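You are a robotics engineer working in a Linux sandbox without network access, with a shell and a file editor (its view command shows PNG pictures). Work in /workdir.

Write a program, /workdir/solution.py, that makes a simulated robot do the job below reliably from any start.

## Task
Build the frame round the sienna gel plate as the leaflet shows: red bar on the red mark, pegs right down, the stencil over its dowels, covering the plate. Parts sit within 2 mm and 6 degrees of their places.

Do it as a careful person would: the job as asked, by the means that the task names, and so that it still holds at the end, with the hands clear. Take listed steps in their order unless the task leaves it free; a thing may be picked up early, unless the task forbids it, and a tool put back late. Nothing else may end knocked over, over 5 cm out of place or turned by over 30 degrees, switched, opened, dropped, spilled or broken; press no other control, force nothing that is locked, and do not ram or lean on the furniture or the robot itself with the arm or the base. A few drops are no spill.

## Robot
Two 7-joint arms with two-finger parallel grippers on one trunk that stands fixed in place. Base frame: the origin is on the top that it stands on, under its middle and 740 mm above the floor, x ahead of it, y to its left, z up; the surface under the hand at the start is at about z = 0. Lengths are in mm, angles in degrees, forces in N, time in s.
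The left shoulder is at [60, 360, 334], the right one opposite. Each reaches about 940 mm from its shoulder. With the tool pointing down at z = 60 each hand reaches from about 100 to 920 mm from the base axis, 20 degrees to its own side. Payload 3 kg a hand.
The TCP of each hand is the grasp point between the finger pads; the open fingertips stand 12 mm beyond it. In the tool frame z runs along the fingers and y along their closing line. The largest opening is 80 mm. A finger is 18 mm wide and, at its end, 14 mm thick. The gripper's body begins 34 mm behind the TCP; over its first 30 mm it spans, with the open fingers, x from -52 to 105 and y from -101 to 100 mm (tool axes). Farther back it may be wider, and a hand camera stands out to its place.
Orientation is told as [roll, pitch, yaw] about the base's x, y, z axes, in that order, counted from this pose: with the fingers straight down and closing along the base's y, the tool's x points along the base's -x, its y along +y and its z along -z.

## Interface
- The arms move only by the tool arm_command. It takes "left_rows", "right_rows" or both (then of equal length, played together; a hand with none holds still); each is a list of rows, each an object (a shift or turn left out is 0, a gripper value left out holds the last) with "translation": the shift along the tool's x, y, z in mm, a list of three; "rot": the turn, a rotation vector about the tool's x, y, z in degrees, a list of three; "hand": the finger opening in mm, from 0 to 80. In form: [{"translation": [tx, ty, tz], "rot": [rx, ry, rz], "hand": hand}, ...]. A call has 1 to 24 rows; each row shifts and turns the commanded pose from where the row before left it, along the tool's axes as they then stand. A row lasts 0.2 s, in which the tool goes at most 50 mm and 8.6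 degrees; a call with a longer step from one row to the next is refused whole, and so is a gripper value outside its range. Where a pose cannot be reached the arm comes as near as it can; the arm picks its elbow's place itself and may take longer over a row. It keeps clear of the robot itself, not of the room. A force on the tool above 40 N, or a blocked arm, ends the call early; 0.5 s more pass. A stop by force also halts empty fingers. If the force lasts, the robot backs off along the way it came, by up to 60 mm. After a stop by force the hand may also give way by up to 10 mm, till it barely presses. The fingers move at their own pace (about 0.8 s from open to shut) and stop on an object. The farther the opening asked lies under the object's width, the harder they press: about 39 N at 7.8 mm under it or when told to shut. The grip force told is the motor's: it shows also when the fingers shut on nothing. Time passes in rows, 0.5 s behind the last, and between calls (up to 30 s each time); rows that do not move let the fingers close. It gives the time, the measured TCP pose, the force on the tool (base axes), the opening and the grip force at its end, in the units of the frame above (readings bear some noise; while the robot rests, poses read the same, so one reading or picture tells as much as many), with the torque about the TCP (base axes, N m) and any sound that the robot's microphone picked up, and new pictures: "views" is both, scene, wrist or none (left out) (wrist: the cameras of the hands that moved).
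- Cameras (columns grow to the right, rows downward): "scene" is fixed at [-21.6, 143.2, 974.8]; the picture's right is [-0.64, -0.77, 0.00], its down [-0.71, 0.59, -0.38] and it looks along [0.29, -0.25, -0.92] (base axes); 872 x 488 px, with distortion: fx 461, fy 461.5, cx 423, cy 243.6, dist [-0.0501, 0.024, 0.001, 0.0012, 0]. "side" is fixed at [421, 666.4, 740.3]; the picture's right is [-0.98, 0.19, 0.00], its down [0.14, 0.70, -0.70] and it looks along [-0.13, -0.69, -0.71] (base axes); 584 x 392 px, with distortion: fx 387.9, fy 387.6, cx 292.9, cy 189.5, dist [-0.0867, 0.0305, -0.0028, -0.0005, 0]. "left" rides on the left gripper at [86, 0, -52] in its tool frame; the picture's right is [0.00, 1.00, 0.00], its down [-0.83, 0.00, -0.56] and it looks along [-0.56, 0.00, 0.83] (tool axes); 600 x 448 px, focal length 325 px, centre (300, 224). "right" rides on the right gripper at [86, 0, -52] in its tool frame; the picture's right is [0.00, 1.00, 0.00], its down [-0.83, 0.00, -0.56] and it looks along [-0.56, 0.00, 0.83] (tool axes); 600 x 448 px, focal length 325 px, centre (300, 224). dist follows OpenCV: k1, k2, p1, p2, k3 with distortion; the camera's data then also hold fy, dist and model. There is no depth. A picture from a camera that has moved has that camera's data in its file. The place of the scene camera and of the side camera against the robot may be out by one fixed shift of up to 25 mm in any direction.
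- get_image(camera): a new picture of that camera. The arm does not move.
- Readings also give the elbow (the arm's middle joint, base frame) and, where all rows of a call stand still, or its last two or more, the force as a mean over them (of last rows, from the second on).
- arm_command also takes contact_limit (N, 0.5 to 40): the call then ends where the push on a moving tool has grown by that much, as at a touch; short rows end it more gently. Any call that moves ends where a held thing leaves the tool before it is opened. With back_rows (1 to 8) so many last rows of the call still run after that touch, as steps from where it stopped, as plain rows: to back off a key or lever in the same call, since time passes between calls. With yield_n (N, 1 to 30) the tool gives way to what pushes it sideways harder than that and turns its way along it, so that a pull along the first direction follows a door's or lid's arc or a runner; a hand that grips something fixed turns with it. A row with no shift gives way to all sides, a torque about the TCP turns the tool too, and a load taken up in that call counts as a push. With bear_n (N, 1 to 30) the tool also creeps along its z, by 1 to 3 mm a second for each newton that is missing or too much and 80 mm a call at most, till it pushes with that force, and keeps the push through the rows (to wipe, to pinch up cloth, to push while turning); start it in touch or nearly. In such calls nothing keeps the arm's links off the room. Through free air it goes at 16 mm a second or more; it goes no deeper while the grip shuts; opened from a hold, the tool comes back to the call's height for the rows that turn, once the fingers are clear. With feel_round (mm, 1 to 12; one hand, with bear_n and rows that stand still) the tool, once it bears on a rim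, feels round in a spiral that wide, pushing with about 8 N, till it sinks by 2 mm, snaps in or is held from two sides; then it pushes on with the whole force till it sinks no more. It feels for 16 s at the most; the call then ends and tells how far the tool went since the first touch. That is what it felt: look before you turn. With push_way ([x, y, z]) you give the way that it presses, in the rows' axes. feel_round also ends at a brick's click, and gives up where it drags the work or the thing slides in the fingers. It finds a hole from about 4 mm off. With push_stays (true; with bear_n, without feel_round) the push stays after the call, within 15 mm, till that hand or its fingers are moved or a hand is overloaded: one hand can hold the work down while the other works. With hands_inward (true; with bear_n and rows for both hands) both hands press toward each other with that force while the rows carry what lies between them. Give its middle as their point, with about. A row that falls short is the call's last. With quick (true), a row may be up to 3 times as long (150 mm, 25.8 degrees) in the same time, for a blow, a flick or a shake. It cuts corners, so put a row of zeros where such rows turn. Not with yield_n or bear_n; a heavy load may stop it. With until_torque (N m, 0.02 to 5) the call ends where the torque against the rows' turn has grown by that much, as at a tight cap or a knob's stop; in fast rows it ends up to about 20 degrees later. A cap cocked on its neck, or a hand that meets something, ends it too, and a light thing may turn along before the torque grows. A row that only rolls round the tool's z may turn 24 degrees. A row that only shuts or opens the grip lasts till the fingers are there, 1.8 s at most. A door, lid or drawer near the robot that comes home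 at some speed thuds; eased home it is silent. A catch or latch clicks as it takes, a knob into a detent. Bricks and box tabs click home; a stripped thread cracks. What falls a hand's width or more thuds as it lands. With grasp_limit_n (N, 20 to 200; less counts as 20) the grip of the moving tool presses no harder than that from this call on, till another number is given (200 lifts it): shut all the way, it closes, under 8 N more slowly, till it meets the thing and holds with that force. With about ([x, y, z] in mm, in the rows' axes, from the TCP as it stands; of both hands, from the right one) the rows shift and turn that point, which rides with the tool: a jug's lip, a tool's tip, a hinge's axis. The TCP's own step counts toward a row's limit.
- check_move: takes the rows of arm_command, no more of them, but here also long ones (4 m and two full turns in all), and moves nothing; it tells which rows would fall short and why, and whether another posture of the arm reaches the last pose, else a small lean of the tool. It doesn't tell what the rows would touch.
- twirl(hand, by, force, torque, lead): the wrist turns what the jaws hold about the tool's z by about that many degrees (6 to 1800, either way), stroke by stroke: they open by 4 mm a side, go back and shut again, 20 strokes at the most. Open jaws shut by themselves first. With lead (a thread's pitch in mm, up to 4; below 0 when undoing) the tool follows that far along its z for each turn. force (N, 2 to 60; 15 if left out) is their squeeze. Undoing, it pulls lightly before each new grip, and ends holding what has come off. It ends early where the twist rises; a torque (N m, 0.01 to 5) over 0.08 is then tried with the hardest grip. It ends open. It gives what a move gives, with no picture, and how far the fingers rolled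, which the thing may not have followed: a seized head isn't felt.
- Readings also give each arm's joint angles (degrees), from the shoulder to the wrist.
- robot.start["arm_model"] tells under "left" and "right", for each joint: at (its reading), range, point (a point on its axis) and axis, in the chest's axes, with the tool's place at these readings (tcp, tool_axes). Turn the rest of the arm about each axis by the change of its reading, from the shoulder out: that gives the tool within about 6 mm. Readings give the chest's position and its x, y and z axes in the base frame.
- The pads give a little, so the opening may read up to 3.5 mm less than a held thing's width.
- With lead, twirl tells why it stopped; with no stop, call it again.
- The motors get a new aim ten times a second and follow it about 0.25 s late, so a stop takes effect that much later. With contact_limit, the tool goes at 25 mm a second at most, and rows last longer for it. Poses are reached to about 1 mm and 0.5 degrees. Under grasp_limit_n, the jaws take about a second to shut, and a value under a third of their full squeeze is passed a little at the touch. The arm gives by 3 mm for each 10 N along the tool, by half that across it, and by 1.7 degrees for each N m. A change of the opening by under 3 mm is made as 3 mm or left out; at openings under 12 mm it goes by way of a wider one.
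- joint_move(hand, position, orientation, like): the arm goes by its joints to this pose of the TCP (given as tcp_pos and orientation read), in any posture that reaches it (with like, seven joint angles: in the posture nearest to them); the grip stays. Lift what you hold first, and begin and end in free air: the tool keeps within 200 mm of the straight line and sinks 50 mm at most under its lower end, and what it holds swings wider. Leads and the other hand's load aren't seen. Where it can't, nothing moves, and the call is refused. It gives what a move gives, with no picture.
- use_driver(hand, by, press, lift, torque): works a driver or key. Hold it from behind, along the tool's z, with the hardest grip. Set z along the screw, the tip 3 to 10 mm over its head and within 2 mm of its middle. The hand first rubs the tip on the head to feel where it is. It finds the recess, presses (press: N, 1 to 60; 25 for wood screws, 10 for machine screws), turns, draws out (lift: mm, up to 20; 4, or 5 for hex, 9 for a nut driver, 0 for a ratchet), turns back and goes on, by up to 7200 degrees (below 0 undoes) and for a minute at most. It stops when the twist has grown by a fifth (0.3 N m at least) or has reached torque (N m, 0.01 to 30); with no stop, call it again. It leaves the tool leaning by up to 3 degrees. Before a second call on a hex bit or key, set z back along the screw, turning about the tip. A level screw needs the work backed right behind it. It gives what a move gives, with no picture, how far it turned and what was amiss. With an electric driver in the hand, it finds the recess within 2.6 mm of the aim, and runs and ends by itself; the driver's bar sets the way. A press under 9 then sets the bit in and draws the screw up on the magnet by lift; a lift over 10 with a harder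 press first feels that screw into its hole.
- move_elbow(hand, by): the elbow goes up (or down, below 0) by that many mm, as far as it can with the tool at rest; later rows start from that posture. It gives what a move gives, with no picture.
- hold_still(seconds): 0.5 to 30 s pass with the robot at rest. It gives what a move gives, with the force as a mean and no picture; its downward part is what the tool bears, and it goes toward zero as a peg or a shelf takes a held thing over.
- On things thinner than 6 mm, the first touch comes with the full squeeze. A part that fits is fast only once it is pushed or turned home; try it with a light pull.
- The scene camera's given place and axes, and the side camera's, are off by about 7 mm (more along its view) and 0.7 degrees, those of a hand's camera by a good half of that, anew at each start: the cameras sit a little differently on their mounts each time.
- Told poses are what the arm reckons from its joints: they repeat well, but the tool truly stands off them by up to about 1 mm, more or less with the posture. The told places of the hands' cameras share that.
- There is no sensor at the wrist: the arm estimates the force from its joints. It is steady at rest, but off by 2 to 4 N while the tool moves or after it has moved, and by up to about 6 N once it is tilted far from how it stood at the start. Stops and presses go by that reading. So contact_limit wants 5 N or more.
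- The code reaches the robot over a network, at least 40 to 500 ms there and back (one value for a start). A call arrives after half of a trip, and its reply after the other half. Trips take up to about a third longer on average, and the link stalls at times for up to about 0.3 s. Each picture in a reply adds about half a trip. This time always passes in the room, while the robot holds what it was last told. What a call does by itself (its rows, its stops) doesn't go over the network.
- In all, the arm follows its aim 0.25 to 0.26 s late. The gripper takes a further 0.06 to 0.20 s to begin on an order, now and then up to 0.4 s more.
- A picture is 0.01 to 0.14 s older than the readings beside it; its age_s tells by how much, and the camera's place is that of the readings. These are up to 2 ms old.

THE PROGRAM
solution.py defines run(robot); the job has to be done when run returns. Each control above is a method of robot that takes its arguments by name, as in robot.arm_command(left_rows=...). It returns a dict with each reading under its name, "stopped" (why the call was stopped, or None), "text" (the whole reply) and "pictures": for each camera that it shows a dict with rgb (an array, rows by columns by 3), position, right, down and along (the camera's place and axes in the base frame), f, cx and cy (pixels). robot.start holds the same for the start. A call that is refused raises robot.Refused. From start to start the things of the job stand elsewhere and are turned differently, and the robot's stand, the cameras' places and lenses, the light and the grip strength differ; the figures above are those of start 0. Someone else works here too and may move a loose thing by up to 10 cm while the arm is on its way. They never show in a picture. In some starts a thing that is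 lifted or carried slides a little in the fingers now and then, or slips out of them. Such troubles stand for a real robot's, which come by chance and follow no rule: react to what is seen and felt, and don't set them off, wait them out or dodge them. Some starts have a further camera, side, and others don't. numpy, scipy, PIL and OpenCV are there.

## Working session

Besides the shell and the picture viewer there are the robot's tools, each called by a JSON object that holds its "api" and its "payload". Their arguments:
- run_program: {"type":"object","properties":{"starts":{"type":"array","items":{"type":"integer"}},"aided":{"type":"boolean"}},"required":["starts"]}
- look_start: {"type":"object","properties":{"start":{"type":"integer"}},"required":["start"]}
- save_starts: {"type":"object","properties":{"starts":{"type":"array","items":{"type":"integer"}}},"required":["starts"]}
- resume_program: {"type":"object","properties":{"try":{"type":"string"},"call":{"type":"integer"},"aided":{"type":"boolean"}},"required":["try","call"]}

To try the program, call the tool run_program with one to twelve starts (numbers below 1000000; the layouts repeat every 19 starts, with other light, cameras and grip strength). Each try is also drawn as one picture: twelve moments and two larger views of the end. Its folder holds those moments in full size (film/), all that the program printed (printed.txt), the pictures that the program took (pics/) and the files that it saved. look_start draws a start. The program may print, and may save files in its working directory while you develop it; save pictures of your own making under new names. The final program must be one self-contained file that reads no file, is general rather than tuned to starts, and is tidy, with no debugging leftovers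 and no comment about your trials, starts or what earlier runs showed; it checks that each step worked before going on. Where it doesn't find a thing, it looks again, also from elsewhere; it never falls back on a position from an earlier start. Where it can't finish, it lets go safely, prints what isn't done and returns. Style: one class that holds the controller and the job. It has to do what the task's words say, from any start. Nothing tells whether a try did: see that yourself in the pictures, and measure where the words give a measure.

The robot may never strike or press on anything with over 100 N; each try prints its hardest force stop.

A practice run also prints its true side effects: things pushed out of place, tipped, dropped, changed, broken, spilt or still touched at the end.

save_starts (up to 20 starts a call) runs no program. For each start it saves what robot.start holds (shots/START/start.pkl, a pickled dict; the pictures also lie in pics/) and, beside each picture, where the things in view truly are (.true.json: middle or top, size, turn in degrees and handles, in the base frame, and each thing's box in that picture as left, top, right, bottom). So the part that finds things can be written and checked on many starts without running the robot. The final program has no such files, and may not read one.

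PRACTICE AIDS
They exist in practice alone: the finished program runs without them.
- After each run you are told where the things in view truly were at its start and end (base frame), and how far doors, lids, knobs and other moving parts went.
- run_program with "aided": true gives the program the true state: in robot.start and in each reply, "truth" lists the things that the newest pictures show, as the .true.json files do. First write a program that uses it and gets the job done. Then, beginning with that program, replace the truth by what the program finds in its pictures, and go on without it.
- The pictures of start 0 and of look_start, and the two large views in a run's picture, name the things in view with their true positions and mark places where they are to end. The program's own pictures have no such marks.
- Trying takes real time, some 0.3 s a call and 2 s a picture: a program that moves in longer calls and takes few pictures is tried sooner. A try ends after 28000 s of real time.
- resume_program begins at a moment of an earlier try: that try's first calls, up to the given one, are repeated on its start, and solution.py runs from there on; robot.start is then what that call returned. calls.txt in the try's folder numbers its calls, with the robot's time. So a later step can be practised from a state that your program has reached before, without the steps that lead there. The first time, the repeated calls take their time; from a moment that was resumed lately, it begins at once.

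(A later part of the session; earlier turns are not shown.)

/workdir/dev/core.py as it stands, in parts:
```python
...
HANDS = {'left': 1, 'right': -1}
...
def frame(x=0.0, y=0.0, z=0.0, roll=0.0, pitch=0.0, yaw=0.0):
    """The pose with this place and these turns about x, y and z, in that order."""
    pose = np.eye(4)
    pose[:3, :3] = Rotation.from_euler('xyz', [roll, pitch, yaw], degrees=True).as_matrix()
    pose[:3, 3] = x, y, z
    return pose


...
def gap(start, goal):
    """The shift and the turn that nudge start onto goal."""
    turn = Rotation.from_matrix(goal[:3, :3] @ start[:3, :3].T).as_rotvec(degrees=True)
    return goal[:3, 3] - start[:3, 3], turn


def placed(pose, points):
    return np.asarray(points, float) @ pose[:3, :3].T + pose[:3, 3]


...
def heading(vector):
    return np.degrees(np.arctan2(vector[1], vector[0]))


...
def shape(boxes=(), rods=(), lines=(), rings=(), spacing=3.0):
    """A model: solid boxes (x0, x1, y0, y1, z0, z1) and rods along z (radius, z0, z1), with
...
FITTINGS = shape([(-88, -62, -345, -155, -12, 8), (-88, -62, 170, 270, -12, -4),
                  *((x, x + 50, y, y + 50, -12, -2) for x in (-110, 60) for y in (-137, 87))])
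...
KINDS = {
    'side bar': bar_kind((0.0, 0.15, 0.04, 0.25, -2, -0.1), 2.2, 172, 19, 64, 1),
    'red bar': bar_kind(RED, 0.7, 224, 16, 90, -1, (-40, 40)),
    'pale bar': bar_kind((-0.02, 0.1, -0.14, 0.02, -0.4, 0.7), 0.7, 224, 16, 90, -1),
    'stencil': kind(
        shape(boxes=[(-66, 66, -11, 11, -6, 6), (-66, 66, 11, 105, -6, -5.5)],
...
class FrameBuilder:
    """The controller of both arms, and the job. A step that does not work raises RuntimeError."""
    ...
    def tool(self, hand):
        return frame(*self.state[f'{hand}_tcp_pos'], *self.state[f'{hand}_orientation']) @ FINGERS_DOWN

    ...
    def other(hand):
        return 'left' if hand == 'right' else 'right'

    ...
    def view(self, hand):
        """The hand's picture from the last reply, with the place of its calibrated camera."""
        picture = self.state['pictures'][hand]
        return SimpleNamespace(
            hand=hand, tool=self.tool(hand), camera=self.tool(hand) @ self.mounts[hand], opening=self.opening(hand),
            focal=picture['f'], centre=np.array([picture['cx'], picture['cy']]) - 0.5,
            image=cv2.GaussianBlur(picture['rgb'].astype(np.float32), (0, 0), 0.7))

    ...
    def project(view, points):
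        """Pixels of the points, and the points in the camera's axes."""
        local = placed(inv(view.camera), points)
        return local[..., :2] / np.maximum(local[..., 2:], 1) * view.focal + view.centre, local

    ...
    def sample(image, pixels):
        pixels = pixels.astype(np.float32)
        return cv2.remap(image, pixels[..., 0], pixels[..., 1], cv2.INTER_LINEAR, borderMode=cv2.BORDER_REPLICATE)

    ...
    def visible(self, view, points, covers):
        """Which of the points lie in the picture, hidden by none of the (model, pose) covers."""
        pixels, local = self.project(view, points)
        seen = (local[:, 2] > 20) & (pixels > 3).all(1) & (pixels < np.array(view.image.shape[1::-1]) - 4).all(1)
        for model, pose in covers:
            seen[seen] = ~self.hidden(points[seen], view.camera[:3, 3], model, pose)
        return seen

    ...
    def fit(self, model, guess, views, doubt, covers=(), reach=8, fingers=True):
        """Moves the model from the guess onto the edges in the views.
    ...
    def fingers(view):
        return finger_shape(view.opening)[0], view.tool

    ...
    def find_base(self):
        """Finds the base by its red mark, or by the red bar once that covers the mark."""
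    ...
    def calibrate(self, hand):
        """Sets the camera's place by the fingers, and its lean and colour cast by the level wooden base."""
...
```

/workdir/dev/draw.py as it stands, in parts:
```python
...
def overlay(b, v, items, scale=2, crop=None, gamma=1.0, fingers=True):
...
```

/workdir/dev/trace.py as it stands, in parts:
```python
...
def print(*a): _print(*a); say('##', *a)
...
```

```bash
cd /workdir; cut -c1-210 runs/024_start0/trace.txt | grep -v "fit: track_base"
```

```text
   3    10s fit: calibrate base q0.87 [-0.43 -0.35 -0.14  0.06 -0.23  0.05]
   5    20s fit: calibrate base q0.81 [-0.29 -0.03  1.28  0.11  0.19 -0.09]
   8    28s note_parts: side0.78(385,-166,21) red 0.79(385,-286,20) pale0.70(385,-226,20) peg0.50(246,-217,31) peg0.50(249,-267,31) peg0.47(246,-167,31) peg0.41(246,-317,31)
  11    39s note_parts: side0.78(385,-166,21) side0.76(386,182,21) red 0.79(385,-286,20) pale0.70(385,-226,20) sten0.81(379,269,20) peg0.50(246,-217,31) peg0.50(249,-267,31) peg0.47(246,-167,31) peg0.41(246,-31
  12    39s plan: side bar (385.0 -166.4 21.0|z 0.00 -0.01 1.00|x178) -> left cost 0.5 open 38 grip (385.0 -166.6 35.5|z -0.00 0.01 -1.00|x-2) put (320.3 -82.9 45.7|z 0.00 -0.00 -1.00|x0)
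  14    51s fit_loose: q0.82 (384.7 -166.9 21.3|z 0.00 0.00 1.00|x178) true [385.0, -167.0, 22.0] t0
  18    57s grasp: left w19.1 f39 held (0.0 0.0 13.9|z 0.00 -0.00 -1.00|x-180)
  21    62s fit_load: side bar held (0.5 0.0 14.5|z -0.01 0.00 -1.00|x0) w19.1
  29    82s measure: side bar err mean [-0.2   0.18 -0.02] max 0.4 true [320.0, -82.0, 31.0] t0
  31    86s plan: side bar (385.9 182.2 21.5|z -0.00 0.02 1.00|x2) -> right cost 0.5 open 38 grip (385.9 182.4 36.0|z 0.00 -0.02 -1.00|x2) put (320.2 97.9 45.4|z 0.00 -0.00 -1.00|x-0)
  33    95s fit_loose: q0.85 (385.2 183.2 21.1|z -0.01 0.00 1.00|x2) true [385.0, 183.0, 22.0] t0
  33    95s fit_loose: q0.85 (385.2 183.2 21.1|z -0.01 0.00 1.00|x2) true [385.0, 183.0, 22.0] t0
  33    95s fit_loose: q0.55 (385.3 182.4 19.8|z 0.04 -1.00 0.03|x2) true [385.0, 183.0, 22.0] t0
  33    95s fit_loose: q0.61 (386.4 183.2 20.6|z -0.01 -0.01 -1.00|x2) true [385.0, 183.0, 22.0] t0
  33    95s fit_loose: q0.56 (385.3 183.4 20.7|z -0.04 1.00 -0.02|x2) true [385.0, 183.0, 22.0] t0
  37   100s grasp: right w19.1 f39 held (-0.4 0.0 15.0|z -0.00 -0.00 -1.00|x0)
  40   106s fit_load: side bar held (-0.9 -0.0 15.3|z -0.01 0.00 -1.00|x0) w19.1
  48   126s measure: side bar err mean [0.37 0.18 0.16] max 0.4 true [320.0, 99.0, 31.0] t0
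  50   130s plan: red bar (384.9 -286.5 20.3|z 0.01 -0.00 1.00|x179) -> left cost 1.1 open 38 grip (385.1 -286.5 33.3|z -0.01 0.00 -1.00|x-1) put (383.7 8.4 44.7|z 0.00 -0.00 -1.00|x90)
  52   139s fit_loose: q0.87 (385.6 -287.3 21.0|z -0.00 -0.00 1.00|x179) true [385.0, -287.0, 20.0] t0
  56   145s grasp: left w18.7 f39 held (-0.4 0.0 13.0|z 0.00 0.00 -1.00|x-180)
  59   152s fit_load: red bar held (-1.0 -0.0 14.0|z 0.00 0.00 -1.00|x-0) w18.7
  69   176s measure: red bar err mean [ 0.17  0.64 -0.26] max 0.7 true [384.0, 9.0, 32.0] t0
  70   176s plan: pale bar (384.8 -225.8 20.3|z 0.00 -0.10 0.99|x1) -> left cost 1.0 open 38 grip (384.8 -227.2 33.2|z -0.00 0.10 -0.99|x1) put (256.0 7.9 45.2|z 0.00 0.00 -1.00|x90)
  72   184s fit_loose: q0.85 (384.9 -226.6 20.9|z -0.00 -0.09 1.00|x1) true [385.0, -227.0, 20.0] t0
  76   189s grasp: left w19.1 f40 held (0.1 0.0 12.7|z 0.00 -0.00 -1.00|x-0)
  79   196s fit_load: pale bar held (3.2 -0.1 13.4|z 0.01 -0.00 -1.00|x0) w19.1
  89   221s measure: pale bar err mean [ 0.23  0.81 -0.1 ] max 1.0 true [256.0, 9.0, 32.0] t0
  90   221s plan: peg (245.8 -167.1 30.9|z -0.00 0.01 1.00|x0) -> left cost 0.1 open 34 grip (245.8 -167.1 50.7|z 0.00 0.00 -1.00|x90) put (383.6 98.3 54.7|z -0.00 0.01 -1.00|x90)
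  91   228s fit_loose: q0.63 (245.1 -166.7 29.9|z -0.01 0.00 1.00|x0) true [245.0, -167.0, 30.0] t0
  95   233s grasp: left w14.3 f39 held (-0.5 0.0 19.9|z 0.00 -0.01 -1.00|x90)
  98   240s fit_load: peg held (-0.9 -0.5 20.5|z 0.00 0.00 -1.00|x90) w14.3
  98   240s fit: seat red bar q0.85 [-0.09  0.52  0.   -0.    0.   -0.02]
 117   266s push_down: short -1.2  off [ 0.14 -0.5  -1.25]
 121   276s measure: peg err mean [ 0.43 -0.3  -1.27] max 1.4 true [384.0, 98.0, 34.0] t1
 122   276s plan: peg (245.6 -217.0 30.9|z -0.01 -0.01 1.00|x-0) -> left cost 0.0 open 34 grip (245.6 -217.0 50.7|z 0.00 0.00 -1.00|x60) put (256.5 -81.8 54.3|z -0.01 -0.01 -1.00|x60)
 123   282s fit_loose: q0.53 (245.7 -216.3 30.2|z -0.00 0.00 1.00|x-0) true [245.0, -217.0, 30.0] t0
 127   288s grasp: left w14.5 f40 held (-0.6 0.0 20.0|z -0.00 -0.00 -1.00|x60)
 130   294s fit_load: peg held (-4.7 -0.4 22.2|z -0.02 0.00 -1.00|x60) w14.5
 132   296s fit_load: peg held (-5.7 -0.4 22.8|z -0.03 0.01 -1.00|x60) w14.5
 132   296s fit: seat pale bar q0.86 [-0.13  0.16  0.    0.    0.    0.1 ]
 142   310s push_down: short 20.9  off [ 0.2  -0.2  21.12]
##    [stop] stopped in row 3 (left hand): it sank and bears again, or is held from two sides; the commanded pose is now th
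 153   331s push_down: short -2.7  off [-0.7  -2.2  -2.68]
 157   341s measure: peg err mean [ 0.6   0.8  -1.51] max 1.8 true [257.0, -81.0, 34.0] t4
 158   341s plan: peg (248.7 -266.9 30.5|z 0.00 0.00 1.00|x-0) -> left cost 2.0 open 34 grip (248.7 -266.9 52.2|z 0.07 0.25 -0.97|x75) put (256.2 98.3 56.1|z 0.00 0.26 -0.97|x90)
 159   347s fit_loose: q0.32 (249.7 -266.5 30.4|z 0.01 0.00 1.00|x-0) true [245.0, -267.0, 30.0] t0
## peg: the peg is not where it was seen
 161   350s recover: done
 162   350s plan: peg (246.1 -316.6 31.0|z -0.01 -0.00 1.00|x-0) -> left cost 2.2 open 34 grip (246.1 -316.6 52.7|z -0.18 -0.18 -0.97|x45) put (256.3 98.1 56.1|z -0.26 0.07 -0.96|x-15)
 163   355s fit_loose: q0.58 (246.2 -316.2 30.4|z -0.01 0.00 1.00|x-0) true [245.0, -317.0, 30.0] t0
 167   360s grasp: left w14.3 f40 held (5.5 0.0 21.0|z -0.26 -0.01 -0.96|x46)
 170   368s fit_load: peg held (1.6 -0.0 23.4|z -0.27 -0.01 -0.96|x-16) w14.3
 172   371s fit_load: peg held (0.6 -0.1 24.1|z -0.28 -0.00 -0.96|x-16) w14.3
 172   371s fit: seat pale bar q0.83 [0.01 0.67 0.   0.   0.   0.14]
 180   381s push_down: short 21.6  off [-0.72  0.52 22.65]
##    [stop] stopped in row 3 (left hand): it sank and bears again, or is held from two sides; the commanded pose is now th
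 195   406s push_down: short -2.3  off [-1.62  0.22 -2.15]
 200   419s measure: peg err mean [ 1.43 -0.57 -0.34] max 1.7 true [257.0, 98.0, 34.0] t4
 203   428s note_parts: sten0.81(379,269,20) dowe0.51(233,155,31) dowe0.41(247,257,31)
 205   432s note_parts: sten0.81(379,269,20) dowe0.51(233,155,31) dowe0.41(247,257,31)
 208   440s note_parts: sten0.81(379,269,20) dowe0.51(233,155,31) dowe0.41(247,257,31)
 210   445s note_parts: sten0.81(379,269,20) dowe0.58(246,257,30) dowe0.51(233,155,31)
 212   451s note_parts: sten0.81(379,269,20) dowe0.58(246,257,30) dowe0.51(233,155,31)
 215   459s note_parts: sten0.81(379,269,20) dowe0.58(246,257,30) dowe0.51(233,155,31)
 218   467s note_parts: sten0.81(379,269,20) dowe0.58(246,257,30) dowe0.51(233,155,31)
 221   475s note_parts: sten0.81(379,269,20) dowe0.58(246,257,30) dowe0.51(233,155,31)
 224   484s note_parts: sten0.81(379,269,20) dowe0.58(246,257,30) dowe0.51(233,155,31)
 226   489s note_parts: sten0.81(379,269,20) dowe0.58(246,257,30) dowe0.51(233,155,31)
 229   498s note_parts: sten0.81(379,269,20) dowe0.58(246,257,30) dowe0.51(233,155,31)
## peg: no peg is found
 229   498s recover: done
 231   503s note_parts: sten0.81(379,269,20) peg0.46(244,-266,29) dowe0.58(246,257,30) dowe0.51(233,155,31)
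 233   508s plan: peg (244.3 -266.0 29.3|z -0.00 -0.00 1.00|x-0) -> left cost 0.1 open 34 grip (244.3 -266.0 49.1|z 0.00 0.00 -1.00|x75) put (385.2 -81.9 54.2|z -0.00 -0.00 -1.00|x75)
 235   516s fit_loose: q0.67 (244.9 -266.5 29.7|z 0.01 0.00 1.00|x-0) true [245.0, -267.0, 30.0] t0
 235   516s fit_loose: q0.67 (244.9 -266.5 29.7|z 0.01 0.00 1.00|x-0) true [245.0, -267.0, 30.0] t0
 239   522s grasp: left w14.3 f39 held (-0.2 0.0 19.1|z 0.01 0.01 -1.00|x75)
##    [stop] stopped in row 10 (left hand): the held thing left the tool; the commanded pose is now the measured one
## peg: stopped in row 10 (left hand): the held thing left the tool; the commanded pose is now the measured one
 243   529s recover: done
 246   538s note_parts: sten0.81(379,269,20) dowe0.58(246,257,30) dowe0.51(233,155,31)
 248   542s note_parts: sten0.81(379,269,20) peg0.49(328,-157,29) dowe0.58(246,257,30) dowe0.51(233,155,31)
 250   547s plan: peg (327.9 -157.2 29.4|z 0.00 0.01 1.00|x-0) -> left cost 0.0 open 34 grip (327.9 -157.2 49.2|z 0.00 0.00 -1.00|x75) put (385.1 -82.1 54.2|z 0.00 0.01 -1.00|x75)
 252   554s fit_loose: q0.62 (327.7 -157.7 28.9|z 0.01 0.00 1.00|x-0) true [328.0, -157.0, 30.0] t0
 252   554s fit_loose: q0.62 (327.7 -157.7 28.9|z 0.01 0.00 1.00|x-0) true [328.0, -157.0, 30.0] t0
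 252   554s fit_loose: q0.15 (329.7 -148.9 29.5|z -0.01 0.00 -1.00|x0) true [328.0, -157.0, 30.0] t0
 256   559s grasp: left w14.5 f39 held (0.7 0.0 20.1|z 0.01 0.01 -1.00|x75)
 259   564s fit_load: peg held (-3.1 0.2 21.1|z -0.00 0.01 -1.00|x75) w14.5
 261   567s fit_load: peg held (-3.5 0.2 21.3|z -0.02 -0.00 -1.00|x75) w14.5
 261   567s fit: seat red bar q0.74 [-0.07 -0.38  0.   -0.   -0.   -0.07]
 271   581s push_down: short 21.2  off [ 0.39 -0.42 21.22]
##    [stop] stopped in row 3 (left hand): it sank and bears again, or is held from two sides; the commanded pose is now th
 276   592s push_down: short -2.3  off [-0.61 -3.22 -2.28]
 280   602s measure: peg err mean [-0.21 -0.04 -1.04] max 1.1 true [385.0, -81.0, 34.0] t0
 282   606s plan: dowel (233.3 154.5 30.8|z -0.00 -0.00 1.00|x-0) -> right cost 0.1 open 30 grip (233.3 154.5 44.3|z 0.00 0.00 -1.00|x-75) put (385.3 -31.6 55.5|z -0.00 -0.00 -1.00|x-75)
 284   613s fit_loose: q0.63 (232.7 154.2 30.7|z -0.01 0.01 1.00|x0) true [232.0, 155.0, 30.0] t0
 288   619s grasp: right w11.0 f40 held (0.4 0.0 13.9|z -0.01 0.00 -1.00|x-75)
 291   626s fit_load: dowel held (0.2 0.0 14.2|z -0.01 -0.01 -1.00|x-75) w11.0
 291   626s fit: seat red bar q0.68 [ 0.05  0.43  0.   -0.   -0.   -0.02]
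 310   653s push_down: short -1.3  off [-0.55  0.14 -1.33]
 314   662s measure: dowel err mean [-0.1   0.41  0.61] max 0.7 true [385.0, -31.0, 42.0] t0
 315   662s plan: dowel (245.7 256.7 29.8|z -0.00 0.01 1.00|x0) -> right cost 0.1 open 30 grip (245.7 256.7 43.3|z 0.00 0.00 -1.00|x-75) put (384.9 48.3 55.1|z -0.00 0.01 -1.00|x-75)
 316   669s fit_loose: q0.75 (244.8 257.3 30.3|z -0.00 0.02 1.00|x0) true [245.0, 258.0, 30.0] t0
 320   675s grasp: right w11.0 f39 held (-0.7 0.0 13.5|z -0.02 0.00 -1.00|x-75)
 323   682s fit_load: dowel held (-1.4 0.0 15.9|z -0.01 -0.00 -1.00|x-75) w11.0
 323   682s fit: seat red bar q0.74 [-0.09  0.03  0.    0.   -0.    0.03]
 341   707s push_down: short -0.2  off [-0.02 -0.   -0.07]
 345   717s measure: dowel err mean [ 0.04 -0.42  0.92] max 0.9 true [385.0, 48.0, 42.0] t1
 346   717s plan: stencil (378.8 269.5 19.5|z 0.00 0.01 1.00|x35) -> right cost 0.8 open 40 grip (378.8 269.5 29.0|z -0.00 -0.01 -1.00|x-145) put (384.6 8.4 54.9|z 0.00 0.00 -1.00|x-90)
 347   721s fit_loose: q0.92 (377.5 270.6 18.5|z -0.00 0.00 1.00|x35) true [352.0, 309.0, 19.0] t0
 351   727s grasp: right w21.1 f39 held (0.1 0.0 9.5|z 0.00 0.00 -1.00|x-180)
 354   733s fit_load: stencil held (0.1 -0.0 9.3|z 0.01 0.00 -1.00|x-180) w21.1
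 354   733s fit: seat red bar q0.75 [-0.05 -0.4  -0.    0.   -0.    0.05]
 371   758s push_down: short 0.6  off [0.45 1.17 0.58]
 375   768s measure: stencil err mean [-0.25  0.56  1.31] max 1.4 true [338.0, 8.0, 47.0] t0
 390   797s push_down: short 1.7  off [-0.16 -0.17  1.98]
 393   805s measure: stencil err mean [-0.91  0.63  1.13] max 1.3 true [337.0, 9.0, 47.0] t0
## Not done: []
## cpu 48 s
```

View /workdir/runs/024_start0/film.png

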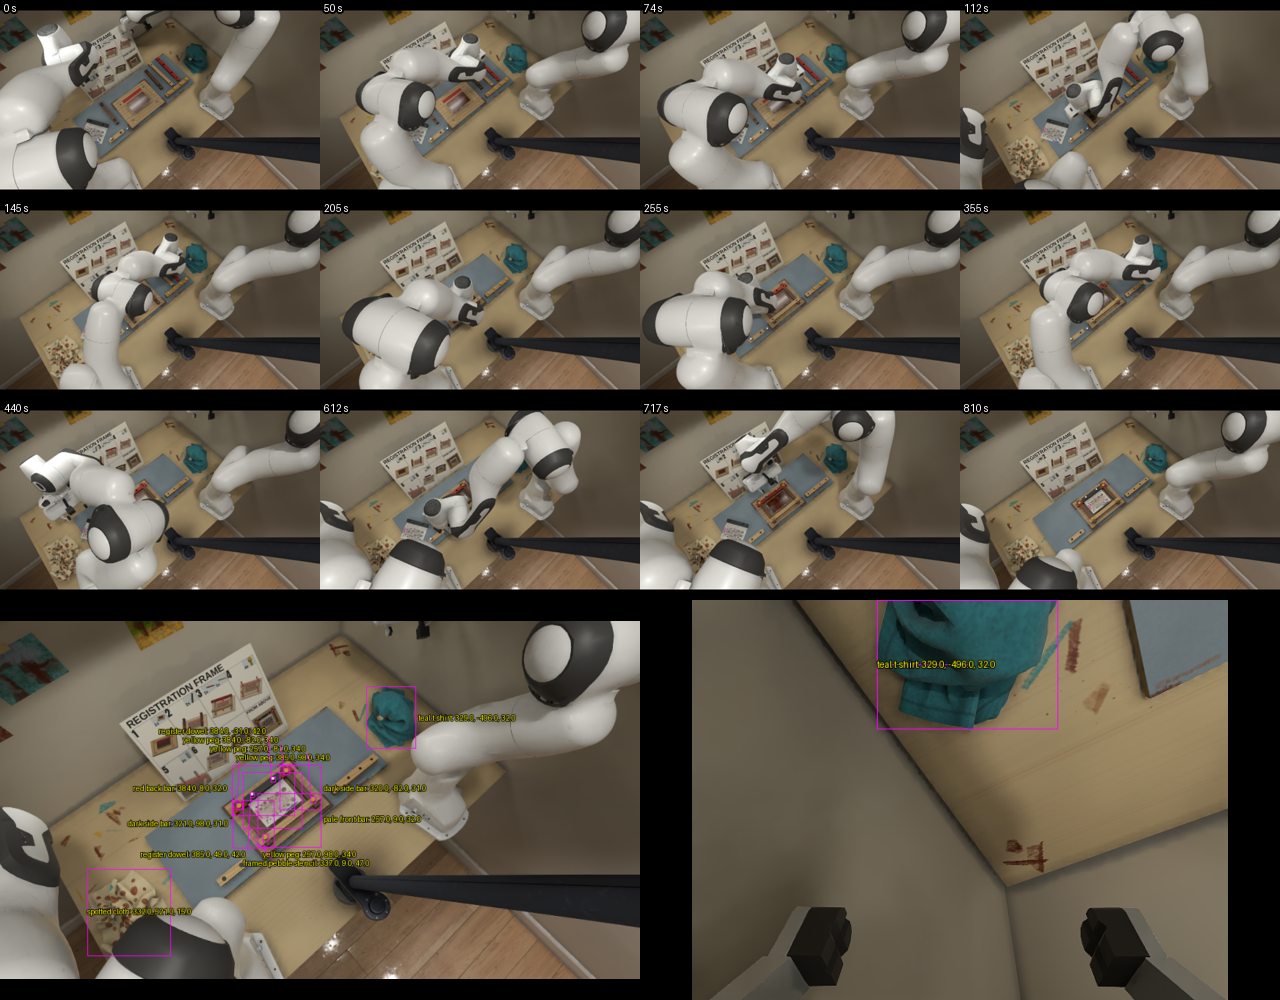

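```bash
cd /workdir && cat dev/draw.py; cat > dev/replay.py <<'E'
"""Replays a logged run through the current code up to a call, to get the builder's state."""
import sys,pickle; sys.path.insert(0,'/workdir/dev')
from core import *
from draw import overlay
np.set_printoptions(precision=2, suppress=True, linewidth=150)
class Stop(Exception): pass
class Fake:
    class Refused(Exception): pass
    def __init__(s,log,upto): s.log=log; s.start=log[0][2]; s.i=0; s.upto=upto
    def __getattr__(s,name):
        def call(**kw):
            if s.i>=s.upto: raise Stop()
            s.i+=1; assert s.log[s.i][0]==name,(s.i,name,s.log[s.i][0]); return s.log[s.i][2]
        return call
def load(run): return pickle.load(open(f'/workdir/runs/{run}/log.pkl','rb'))
def calibrated(log):
    f=Fake(log,10**6); b=FrameBuilder(f); b.find_base()
    for h in HANDS: b.calibrate(b.other(h))
    return b
def view_at(b,log,i):
    b.state=log[i][2]; return b.view(next(h for h in HANDS if h in b.state['pictures']))
E
cat > /tmp/t.py <<'E'
import sys; sys.path.insert(0,'/workdir/dev')
from replay import *
log=load('024_start0'); b=calibrated(log)
ims=[]
for i in (98,130,132,170,259,291):
    v=view_at(b,log,i)
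    k='peg' if i<280 else 'dowel'
    t=min([t for t in b.state['truth'] if k in t['name']],key=lambda t:norm(np.array(t['centre'])-v.tool[:3,3]))
    print(i,t['centre'],t['tilt'],placed(inv(v.tool),t['centre']))
    im=b.state['pictures'][v.hand]['rgb'][150:330,210:390]
    ims.append(cv2.resize(im,None,fx=2.4,fy=2.4,interpolation=cv2.INTER_CUBIC))
cv2.imwrite('/tmp/m.png',np.vstack([np.hstack(ims[:3]),np.hstack(ims[3:])])[...,::-1])
E
python /tmp/t.py
```

```text
import cv2, numpy as np
from core import *
def overlay(b, v, items, scale=2, crop=None, gamma=1.0, fingers=True):
    im = np.clip(v.image,0,255)
    im = (255*(im/255)**gamma).astype(np.uint8)[..., ::-1]
    im = cv2.resize(np.ascontiguousarray(im), None, fx=scale, fy=scale, interpolation=cv2.INTER_CUBIC)
    for k,(m, T) in enumerate(items):
        P = placed(T, m.points)
        cov = [(m,T)]+[it for it in items if it[0] is not m or it[1] is not T]
        if fingers: cov.append((finger_shape(v.opening)[0], v.tool))
        s = b.visible(v, P, cov)
        for p in b.project(v, P[s])[0]:
            cv2.circle(im, tuple(int(x) for x in np.round((p + .5) * scale - .5)), 1, [(0,255,0),(0,255,255),(255,0,255),(255,255,0)][k%4], -1)
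    im = im[::-1, ::-1].copy()
    if crop: im = im[crop[1]*scale:crop[3]*scale, crop[0]*scale:crop[2]*scale]
    return im
98 [384.0, 99.0, 65.0] 2 [-0.44  0.01 20.7 ]
130 [256.0, -82.0, 64.0] 1 [-1.4  -0.16 20.6 ]
132 [257.0, -79.0, 66.0] 1 [-1.72 -0.62 20.73]
170 [255.0, 98.0, 64.0] 0 [ 4.03 -0.01 21.81]
259 [385.0, -83.0, 65.0] 2 [ 0.61 -0.   19.4 ]
291 [385.0, -31.0, 64.0] 1 [-0.04  0.82 14.31]
```

View /tmp/m.png

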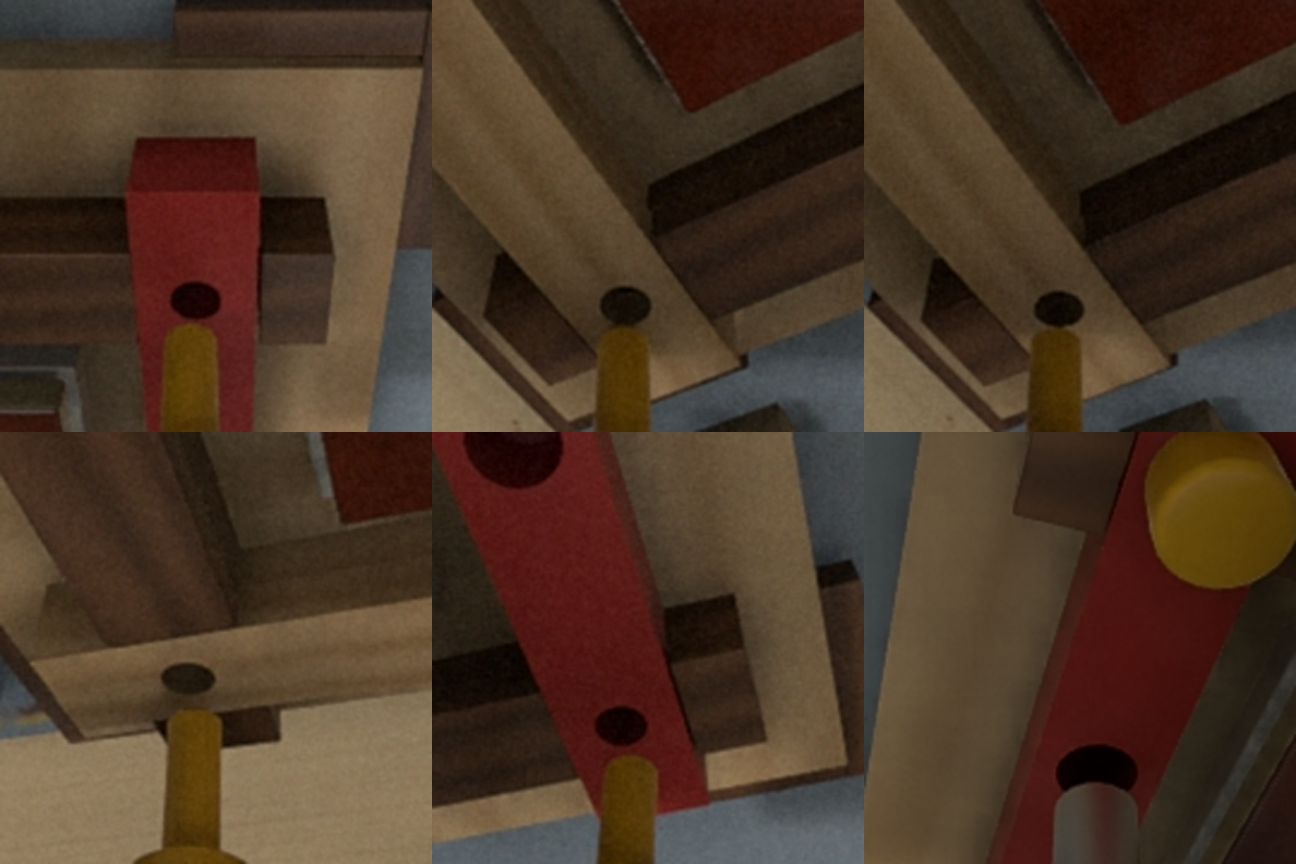

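```bash
cd /workdir && cat > /tmp/t.py <<'E'
import sys; sys.path.insert(0,'/workdir/dev')
from replay import *
log=load('024_start0'); b=calibrated(log)
ims=[]
for i in (91,123,159,163,235,252,98,130,170,259,284,316,291,323):
    v=view_at(b,log,i)
    k='peg' if i<280 else 'dowel'
    t=min([t for t in b.state['truth'] if k in t['name']],key=lambda t:norm(np.array(t['centre'])[:2]-v.tool[:2,3]))
    T=frame(*t['centre'])
    T,q=b.fit(KINDS[k],T,[v],(.3,.3,.3,1,1,1),reach=4)
    out=[]
    for r,z0,z1 in KINDS[k].rods:
        eye=placed(inv(T),v.camera[:3,3]); ws=[]
        for z in np.linspace(z0+2,z1-2,8):
            e=[]
            for side in (1,-1):
                a=np.radians(heading(eye))+side*np.arccos(r/norm(eye[:2]))
                rs=np.arange(r-1.5,r+1.5,.05)
                P=placed(T,np.c_[rs*np.cos(a),rs*np.sin(a),rs*0+z])
                if not b.visible(v,P[30:31],[b.fingers(v),(KINDS[k],T@frame(z=0))])[0] and not b.visible(v,P[40:41],[b.fingers(v),(KINDS[k],T)])[0]: break
                pr=b.sample(v.image,b.project(v,P[None])[0])[0]
                g=norm(pr[10:]-pr[:-10],axis=1); e.append(rs[5+g.argmax()])
            if len(e)==2: ws.append(sum(e))
        out.append('%s:%.2f(%d)'%(2*r,np.median(ws),len(ws)) if ws else '-')
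    print(i,k,t['centre'],T[:3,3],'q%.2f'%q,out)
    if i in (91,159,98,130,291,316):
        c=b.project(v,T[:3,3])[0].astype(int); c=[600-c[0],448-c[1]]
        ims.append(overlay(b,v,[(KINDS[k],T)],4,(c[0]-52,c[1]-60,c[0]+52,c[1]+60),0.6))
cv2.imwrite('/tmp/m.png',np.vstack([np.hstack(ims[:3]),np.hstack(ims[3:])]))
E
python /tmp/t.py
```

```text
91 peg [245.0, -167.0, 30.0] [ 245.   -166.89   29.9 ] q0.56 ['16:15.67(8)', '8:8.75(4)']
123 peg [245.0, -217.0, 30.0] [ 245.19 -216.88   29.83] q0.42 ['16:15.40(8)', '8:7.62(4)']
159 peg [245.0, -267.0, 30.0] [ 244.96 -266.85   29.92] q0.59 ['16:15.85(8)', '8:9.35(3)']
163 peg [245.0, -317.0, 30.0] [ 245.21 -316.88   29.74] q0.46 ['16:15.60(8)', '8:8.80(5)']
235 peg [245.0, -267.0, 30.0] [ 245.01 -266.79   29.83] q0.50 ['16:15.82(8)', '8:8.07(4)']
252 peg [328.0, -157.0, 30.0] [ 328.04 -156.91   29.89] q0.54 ['16:15.47(8)', '8:7.25(4)']
98 peg [384.0, 99.0, 65.0] [383.82  98.88  65.25] q0.45 ['-', '8:8.25(6)']
130 peg [256.0, -82.0, 64.0] [255.8  -81.93  64.07] q0.48 ['-', '8:7.87(6)']
170 peg [255.0, 98.0, 64.0] [255.02  98.03  63.9 ] q0.56 ['-', '8:7.75(7)']
259 peg [385.0, -83.0, 65.0] [385.18 -83.12  65.13] q0.50 ['-', '8:8.15(6)']
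284 dowel [232.0, 155.0, 30.0] [232.21 154.95  29.92] q0.59 ['12:10.75(8)']
316 dowel [245.0, 258.0, 30.0] [244.75 257.91  29.97] q0.64 ['12:12.00(8)']
291 dowel [385.0, -31.0, 64.0] [385.69 -30.86  64.  ] q0.72 ['12:12.00(3)']
323 dowel [385.0, 49.0, 63.0] [384.43  48.96  62.96] q0.78 ['12:12.70(3)']
```

View /tmp/m.png

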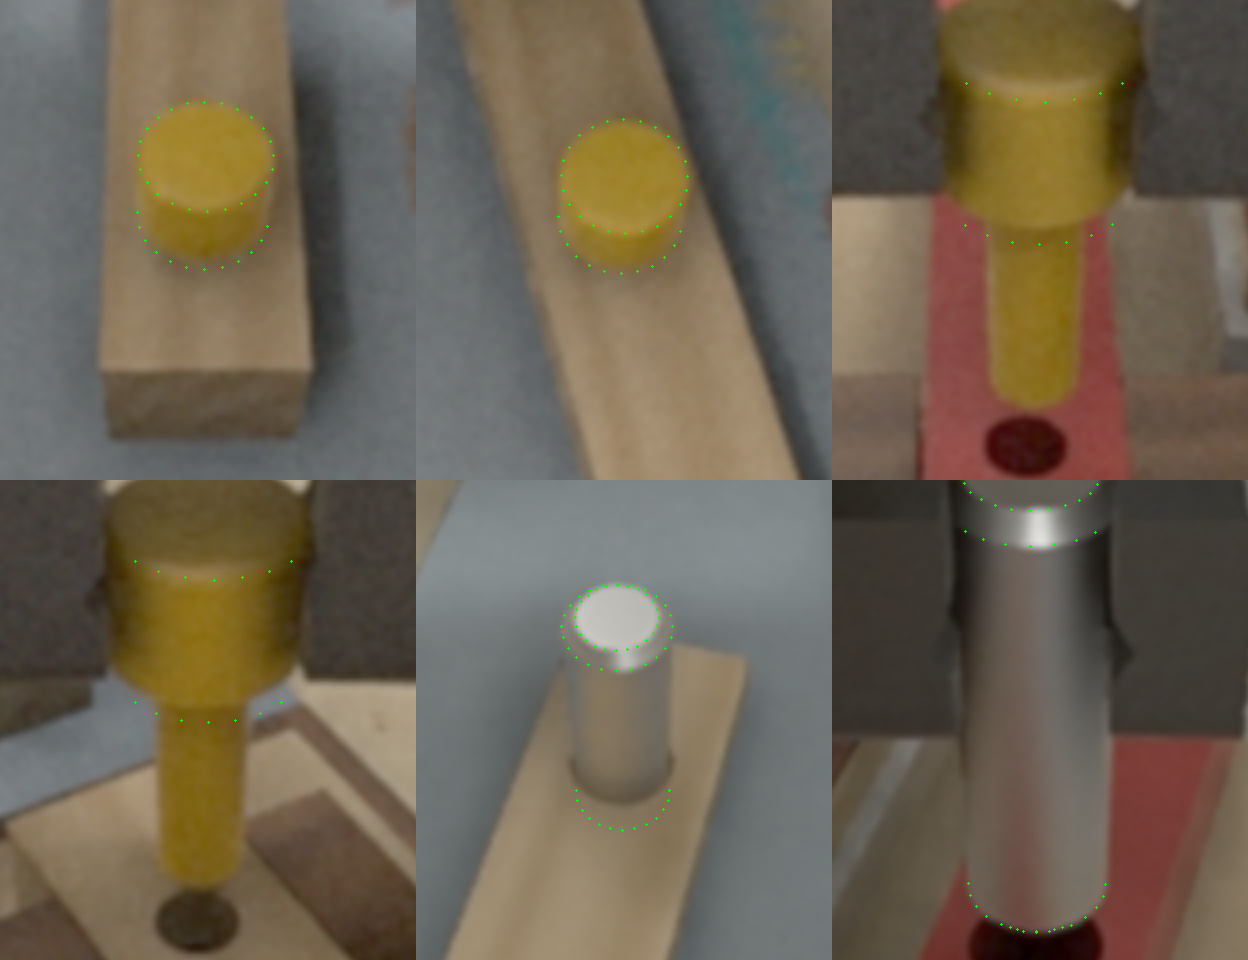

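```bash
cd /workdir && cat > /tmp/t.py <<'E'
import sys; sys.path.insert(0,'/workdir/dev')
from replay import *
log=load('024_start0'); b=calibrated(log)
data=[]
for i in (91,123,159,163,235,252,98,130,132,170,172,259,261):
    v=view_at(b,log,i)
    t=min([t for t in b.state['truth'] if 'peg' in t['name']],key=lambda t:norm(np.array(t['centre'])[:2]-v.tool[:2,3]))
    data.append((i,v,frame(*t['centre'])))
cov=[(FITTINGS,b.base)]
def mk(p): return shape(rods=[(p[0],p[3]+.3,p[1]-.3),(p[7],p[5]+.3,p[3]+.3)],rings=[(0,0,p[1],p[2]),(0,0,p[3],p[4]),(0,0,p[5],p[6])])
def score(p): return np.mean([b.fit(mk(p),T,[v],(.05,.05,.05,1,1,1) if v.opening>30 else (.2,.2,.2,1,1,1),cov,reach=3)[1] for i,v,T in data])
p=np.array([7.8,17.5,7.4,6.8,7.4,-17.3,3.5,4.0]); s=score(p); print(s)
for st in (.4,.2,.1):
  for _ in range(2):
    for k in range(8):
        for d in (st,-st):
            q=p.copy(); q[k]+=d
            if q[2]>q[0] or q[4]>q[0] or q[6]>q[7]: continue
            r=score(q)
            if r>s+.002: p,s=q,r
  print(p,s)
for i,v,T in data:
    P,q=b.fit(mk(p),T,[v],(1.5,1.5,2,1.5,1.5,1),cov,reach=4); print(i,'%.2f'%q,gap(T,P)[0]@v.tool[:3,:3],gap(T,P)[1])
E
time python /tmp/t.py
```

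```text
0.5437525206800433
[  7.8  17.5   7.4   6.4   7.4 -17.7   3.1   4. ] 0.5697885191276247
[  7.8  17.3   7.6   6.4   7.6 -17.5   3.1   3.8] 0.6340544103071047
[  7.8  17.2   7.7   6.4   7.6 -17.5   3.1   3.8] 0.6476398437538019
91 0.70 [-0.08 -0.07  0.6 ] [0.17 0.11 0.  ]
123 0.78 [0.2  0.01 0.53] [-0.14  0.39  0.  ]
159 0.79 [ 0.39 -0.04  0.31] [ 0.05  0.02 -0.  ]
163 0.77 [0.32 0.09 0.5 ] [-0.19  0.4  -0.  ]
235 0.79 [ 0.48 -0.18  0.19] [-0.37  0.26 -0.  ]
252 0.87 [-0.38 -0.02  0.78] [-0.12  0.31  0.  ]
98 0.57 [-0.37  0.01 -0.31] [ 0.36  0.27 -0.  ]
130 0.71 [-0.21 -0.04  0.  ] [0.75 0.72 0.  ]
132 0.74 [ 0.29  0.44 -0.19] [ 0.05  0.59 -0.  ]
170 0.69 [ 0.85  0.11 -0.15] [ 0.26  0.18 -0.  ]
172 0.72 [ 0.71  0.15 -0.68] [-0.02  0.33  0.  ]
259 0.71 [ 0.12  0.34 -0.32] [-0.19 -0.41 -0.  ]
261 0.64 [ 0.3   0.2  -0.13] [-0.31 -0.32  0.  ]
real	0m7.972s
user	0m7.988s
sys	0m0.292s
```

```bash
cd /workdir && ls runs/024_start0 && python - <<'E'
import sys; sys.path.insert(0,'/workdir/dev')
from replay import *
log=load('024_start0')
for i in range(238,244): print(i,log[i][0],log[i][2]['left_tcp_pos'],log[i][2]['left_grip_width'],[(t['centre'],t['tilt']) for t in log[i][2].get('truth',[]) if 'peg' in t['name']])
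print(log[241][2]['text'])
for t in log[393][2]['truth']: print({k:v for k,v in t.items() if k!='box'})
E
```

```text
calls.txt
film
film.png
log.pkl
pics
printed.txt
solution.py
trace.txt
238 arm_command [245.1, -266.3, 48.8] 34.1 [([385.0, 98.0, 34.0], 1), ([257.0, -81.0, 34.0], 2), ([245.0, -267.0, 30.0], 0), ([257.0, 98.0, 34.0], 4)]
239 arm_command [244.6, -266.3, 49.2] 14.3 [([385.0, 98.0, 34.0], 1), ([257.0, -81.0, 34.0], 2), ([245.0, -267.0, 30.0], 2), ([257.0, 98.0, 34.0], 4)]
240 arm_command [245.0, -266.3, 69.1] 14.3 [([385.0, 98.0, 34.0], 1), ([257.0, -81.0, 34.0], 2), ([245.0, -267.0, 49.0], 2), ([257.0, 98.0, 34.0], 4)]
241 arm_command [348.2, -128.6, 89.0] 0.0 [([385.0, 98.0, 34.0], 1), ([257.0, -81.0, 34.0], 2), ([328.0, -157.0, 30.0], 0), ([257.0, 98.0, 34.0], 4)]
242 arm_command [348.4, -128.6, 89.0] 7.9 [([385.0, 98.0, 34.0], 1), ([257.0, -81.0, 34.0], 2), ([328.0, -157.0, 30.0], 0), ([257.0, 98.0, 34.0], 4)]
243 arm_command [348.1, -128.3, 118.8] 7.9 [([385.0, 98.0, 34.0], 1), ([257.0, -81.0, 34.0], 2), ([328.0, -157.0, 30.0], 0), ([257.0, 98.0, 34.0], 4)]
time_s: 525.7
left_tcp_pos: [348.2, -128.6, 89.0]
left_orientation: [0.3, -0.1, -105.3]
left_force: [1.5, -1.3, -1.4]
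left_wrist_torque: [0.13, 0.12, 0.08]
left_grip_width: 0.0
left_grip_force: 30.0
left_joint angles: [14.8, 35.8, 44.0, 121.2, -40.9, 38.6, -18.6]
left_elbow: [271.2, 245.0, 556.0]
right_tcp_pos: [400.0, -539.4, 300.3]
right_orientation: [0.0, -0.1, -29.7]
right_force: [2.5, -0.2, 0.3]
right_wrist_torque: [0.17, 0.2, 0.01]
right_grip_width: 79.4
right_grip_force: 0.0
right_joint angles: [12.4, -33.8, -38.5, 149.7, -23.6, 60.2, 21.0]
right_elbow: [-48.1, -436.2, 632.0]
left joints allow a turn about the tool's z of: [200.0, -200.0]
chest position: [0.1, -0.0, 334.1]
chest axes: [[1.0, 0.0, 0.0], [0.0, 1.0, 0.0], [0.0, 0.0, 1.0]]
stopped in row 10 (left hand): the held thing left the tool; the commanded pose is now the measured one
{'name': 'dark side bar', 'centre': [321.0, 98.0, 31.0], 'size': [20.0, 172.0, 19.0], 'yaw': -90.0, 'tilt': 0, 'foot_top_z': [21.0, 40.0]}
{'name': 'dark side bar', 'centre': [320.0, -82.0, 31.0], 'size': [20.0, 172.0, 19.0], 'yaw': -90.0, 'tilt': 0, 'foot_top_z': [21.0, 40.0]}
{'name': 'pale front bar', 'centre': [257.0, 9.0, 32.0], 'size': [224.0, 20.0, 16.0], 'yaw': 90.0, 'tilt': 0, 'foot_top_z': [24.0, 40.0]}
{'name': 'red back bar', 'centre': [384.0, 8.0, 32.0], 'size': [224.0, 20.0, 16.0], 'yaw': 90.0, 'tilt': 0, 'foot_top_z': [24.0, 40.0]}
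{'name': 'yellow peg', 'centre': [385.0, 98.0, 34.0], 'size': [16.0, 16.0, 35.0], 'yaw': -89.0, 'tilt': 0, 'foot_top_z': [16.0, 51.0]}
{'name': 'yellow peg', 'centre': [257.0, -81.0, 34.0], 'size': [16.0, 16.0, 35.0], 'yaw': -90.0, 'tilt': 2, 'foot_top_z': [16.0, 52.0]}
{'name': 'yellow peg', 'centre': [384.0, -82.0, 34.0], 'size': [16.0, 16.0, 35.0], 'yaw': -94.0, 'tilt': 0, 'foot_top_z': [16.0, 51.0]}
{'name': 'yellow peg', 'centre': [257.0, 98.0, 34.0], 'size': [16.0, 16.0, 35.0], 'yaw': -150.0, 'tilt': 3, 'foot_top_z': [16.0, 52.0]}
{'name': 'register dowel', 'centre': [384.0, -31.0, 42.0], 'size': [12.0, 12.0, 36.0], 'yaw': 82.0, 'tilt': 0, 'foot_top_z': [24.0, 60.0]}
{'name': 'register dowel', 'centre': [385.0, 49.0, 42.0], 'size': [12.0, 12.0, 36.0], 'yaw': -88.0, 'tilt': 1, 'foot_top_z': [24.0, 60.0]}
{'name': 'framed pebble stencil', 'centre': [337.0, 9.0, 47.0], 'size': [132.0, 116.0, 13.0], 'yaw': -90.0, 'tilt': 0, 'foot_top_z': [40.0, 53.0]}
{'name': 'gel plate base', 'centre': [321.0, 8.0, 26.0], 'size': [250.0, 200.0, 28.0], 'yaw': -90.0, 'tilt': 0, 'foot_top_z': [12.0, 40.0]}
{'name': 'frame project board', 'centre': [355.0, 8.0, 16.0], 'size': [730.0, 300.0, 32.0], 'yaw': -90.0, 'tilt': 0, 'foot_top_z': [0.0, 32.0]}
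{'name': 'frame leaflet', 'centre': [620.0, 8.0, 133.0], 'size': [420.0, 193.0, 265.0], 'yaw': -90.0, 'tilt': 0, 'foot_top_z': [0.0, 265.0]}
{'name': 'teal t-shirt', 'centre': [329.0, -496.0, 32.0], 'corners': [[222.0, -495.0, 10.0], [373.0, -612.0, 10.0], [438.0, -519.0, 2.0], [254.0, -397.0, 3.0]], 'top_z': 110.0, 'own_corners': [[241.0, -504.0, 2.0], [314.0, -491.0, 1.0], [374.0, -594.0, 1.0], [270.0, -420.0, 1.0]], 'lies_open': 0.21, 'neck': [416.0, -519.0, 2.0]}
```

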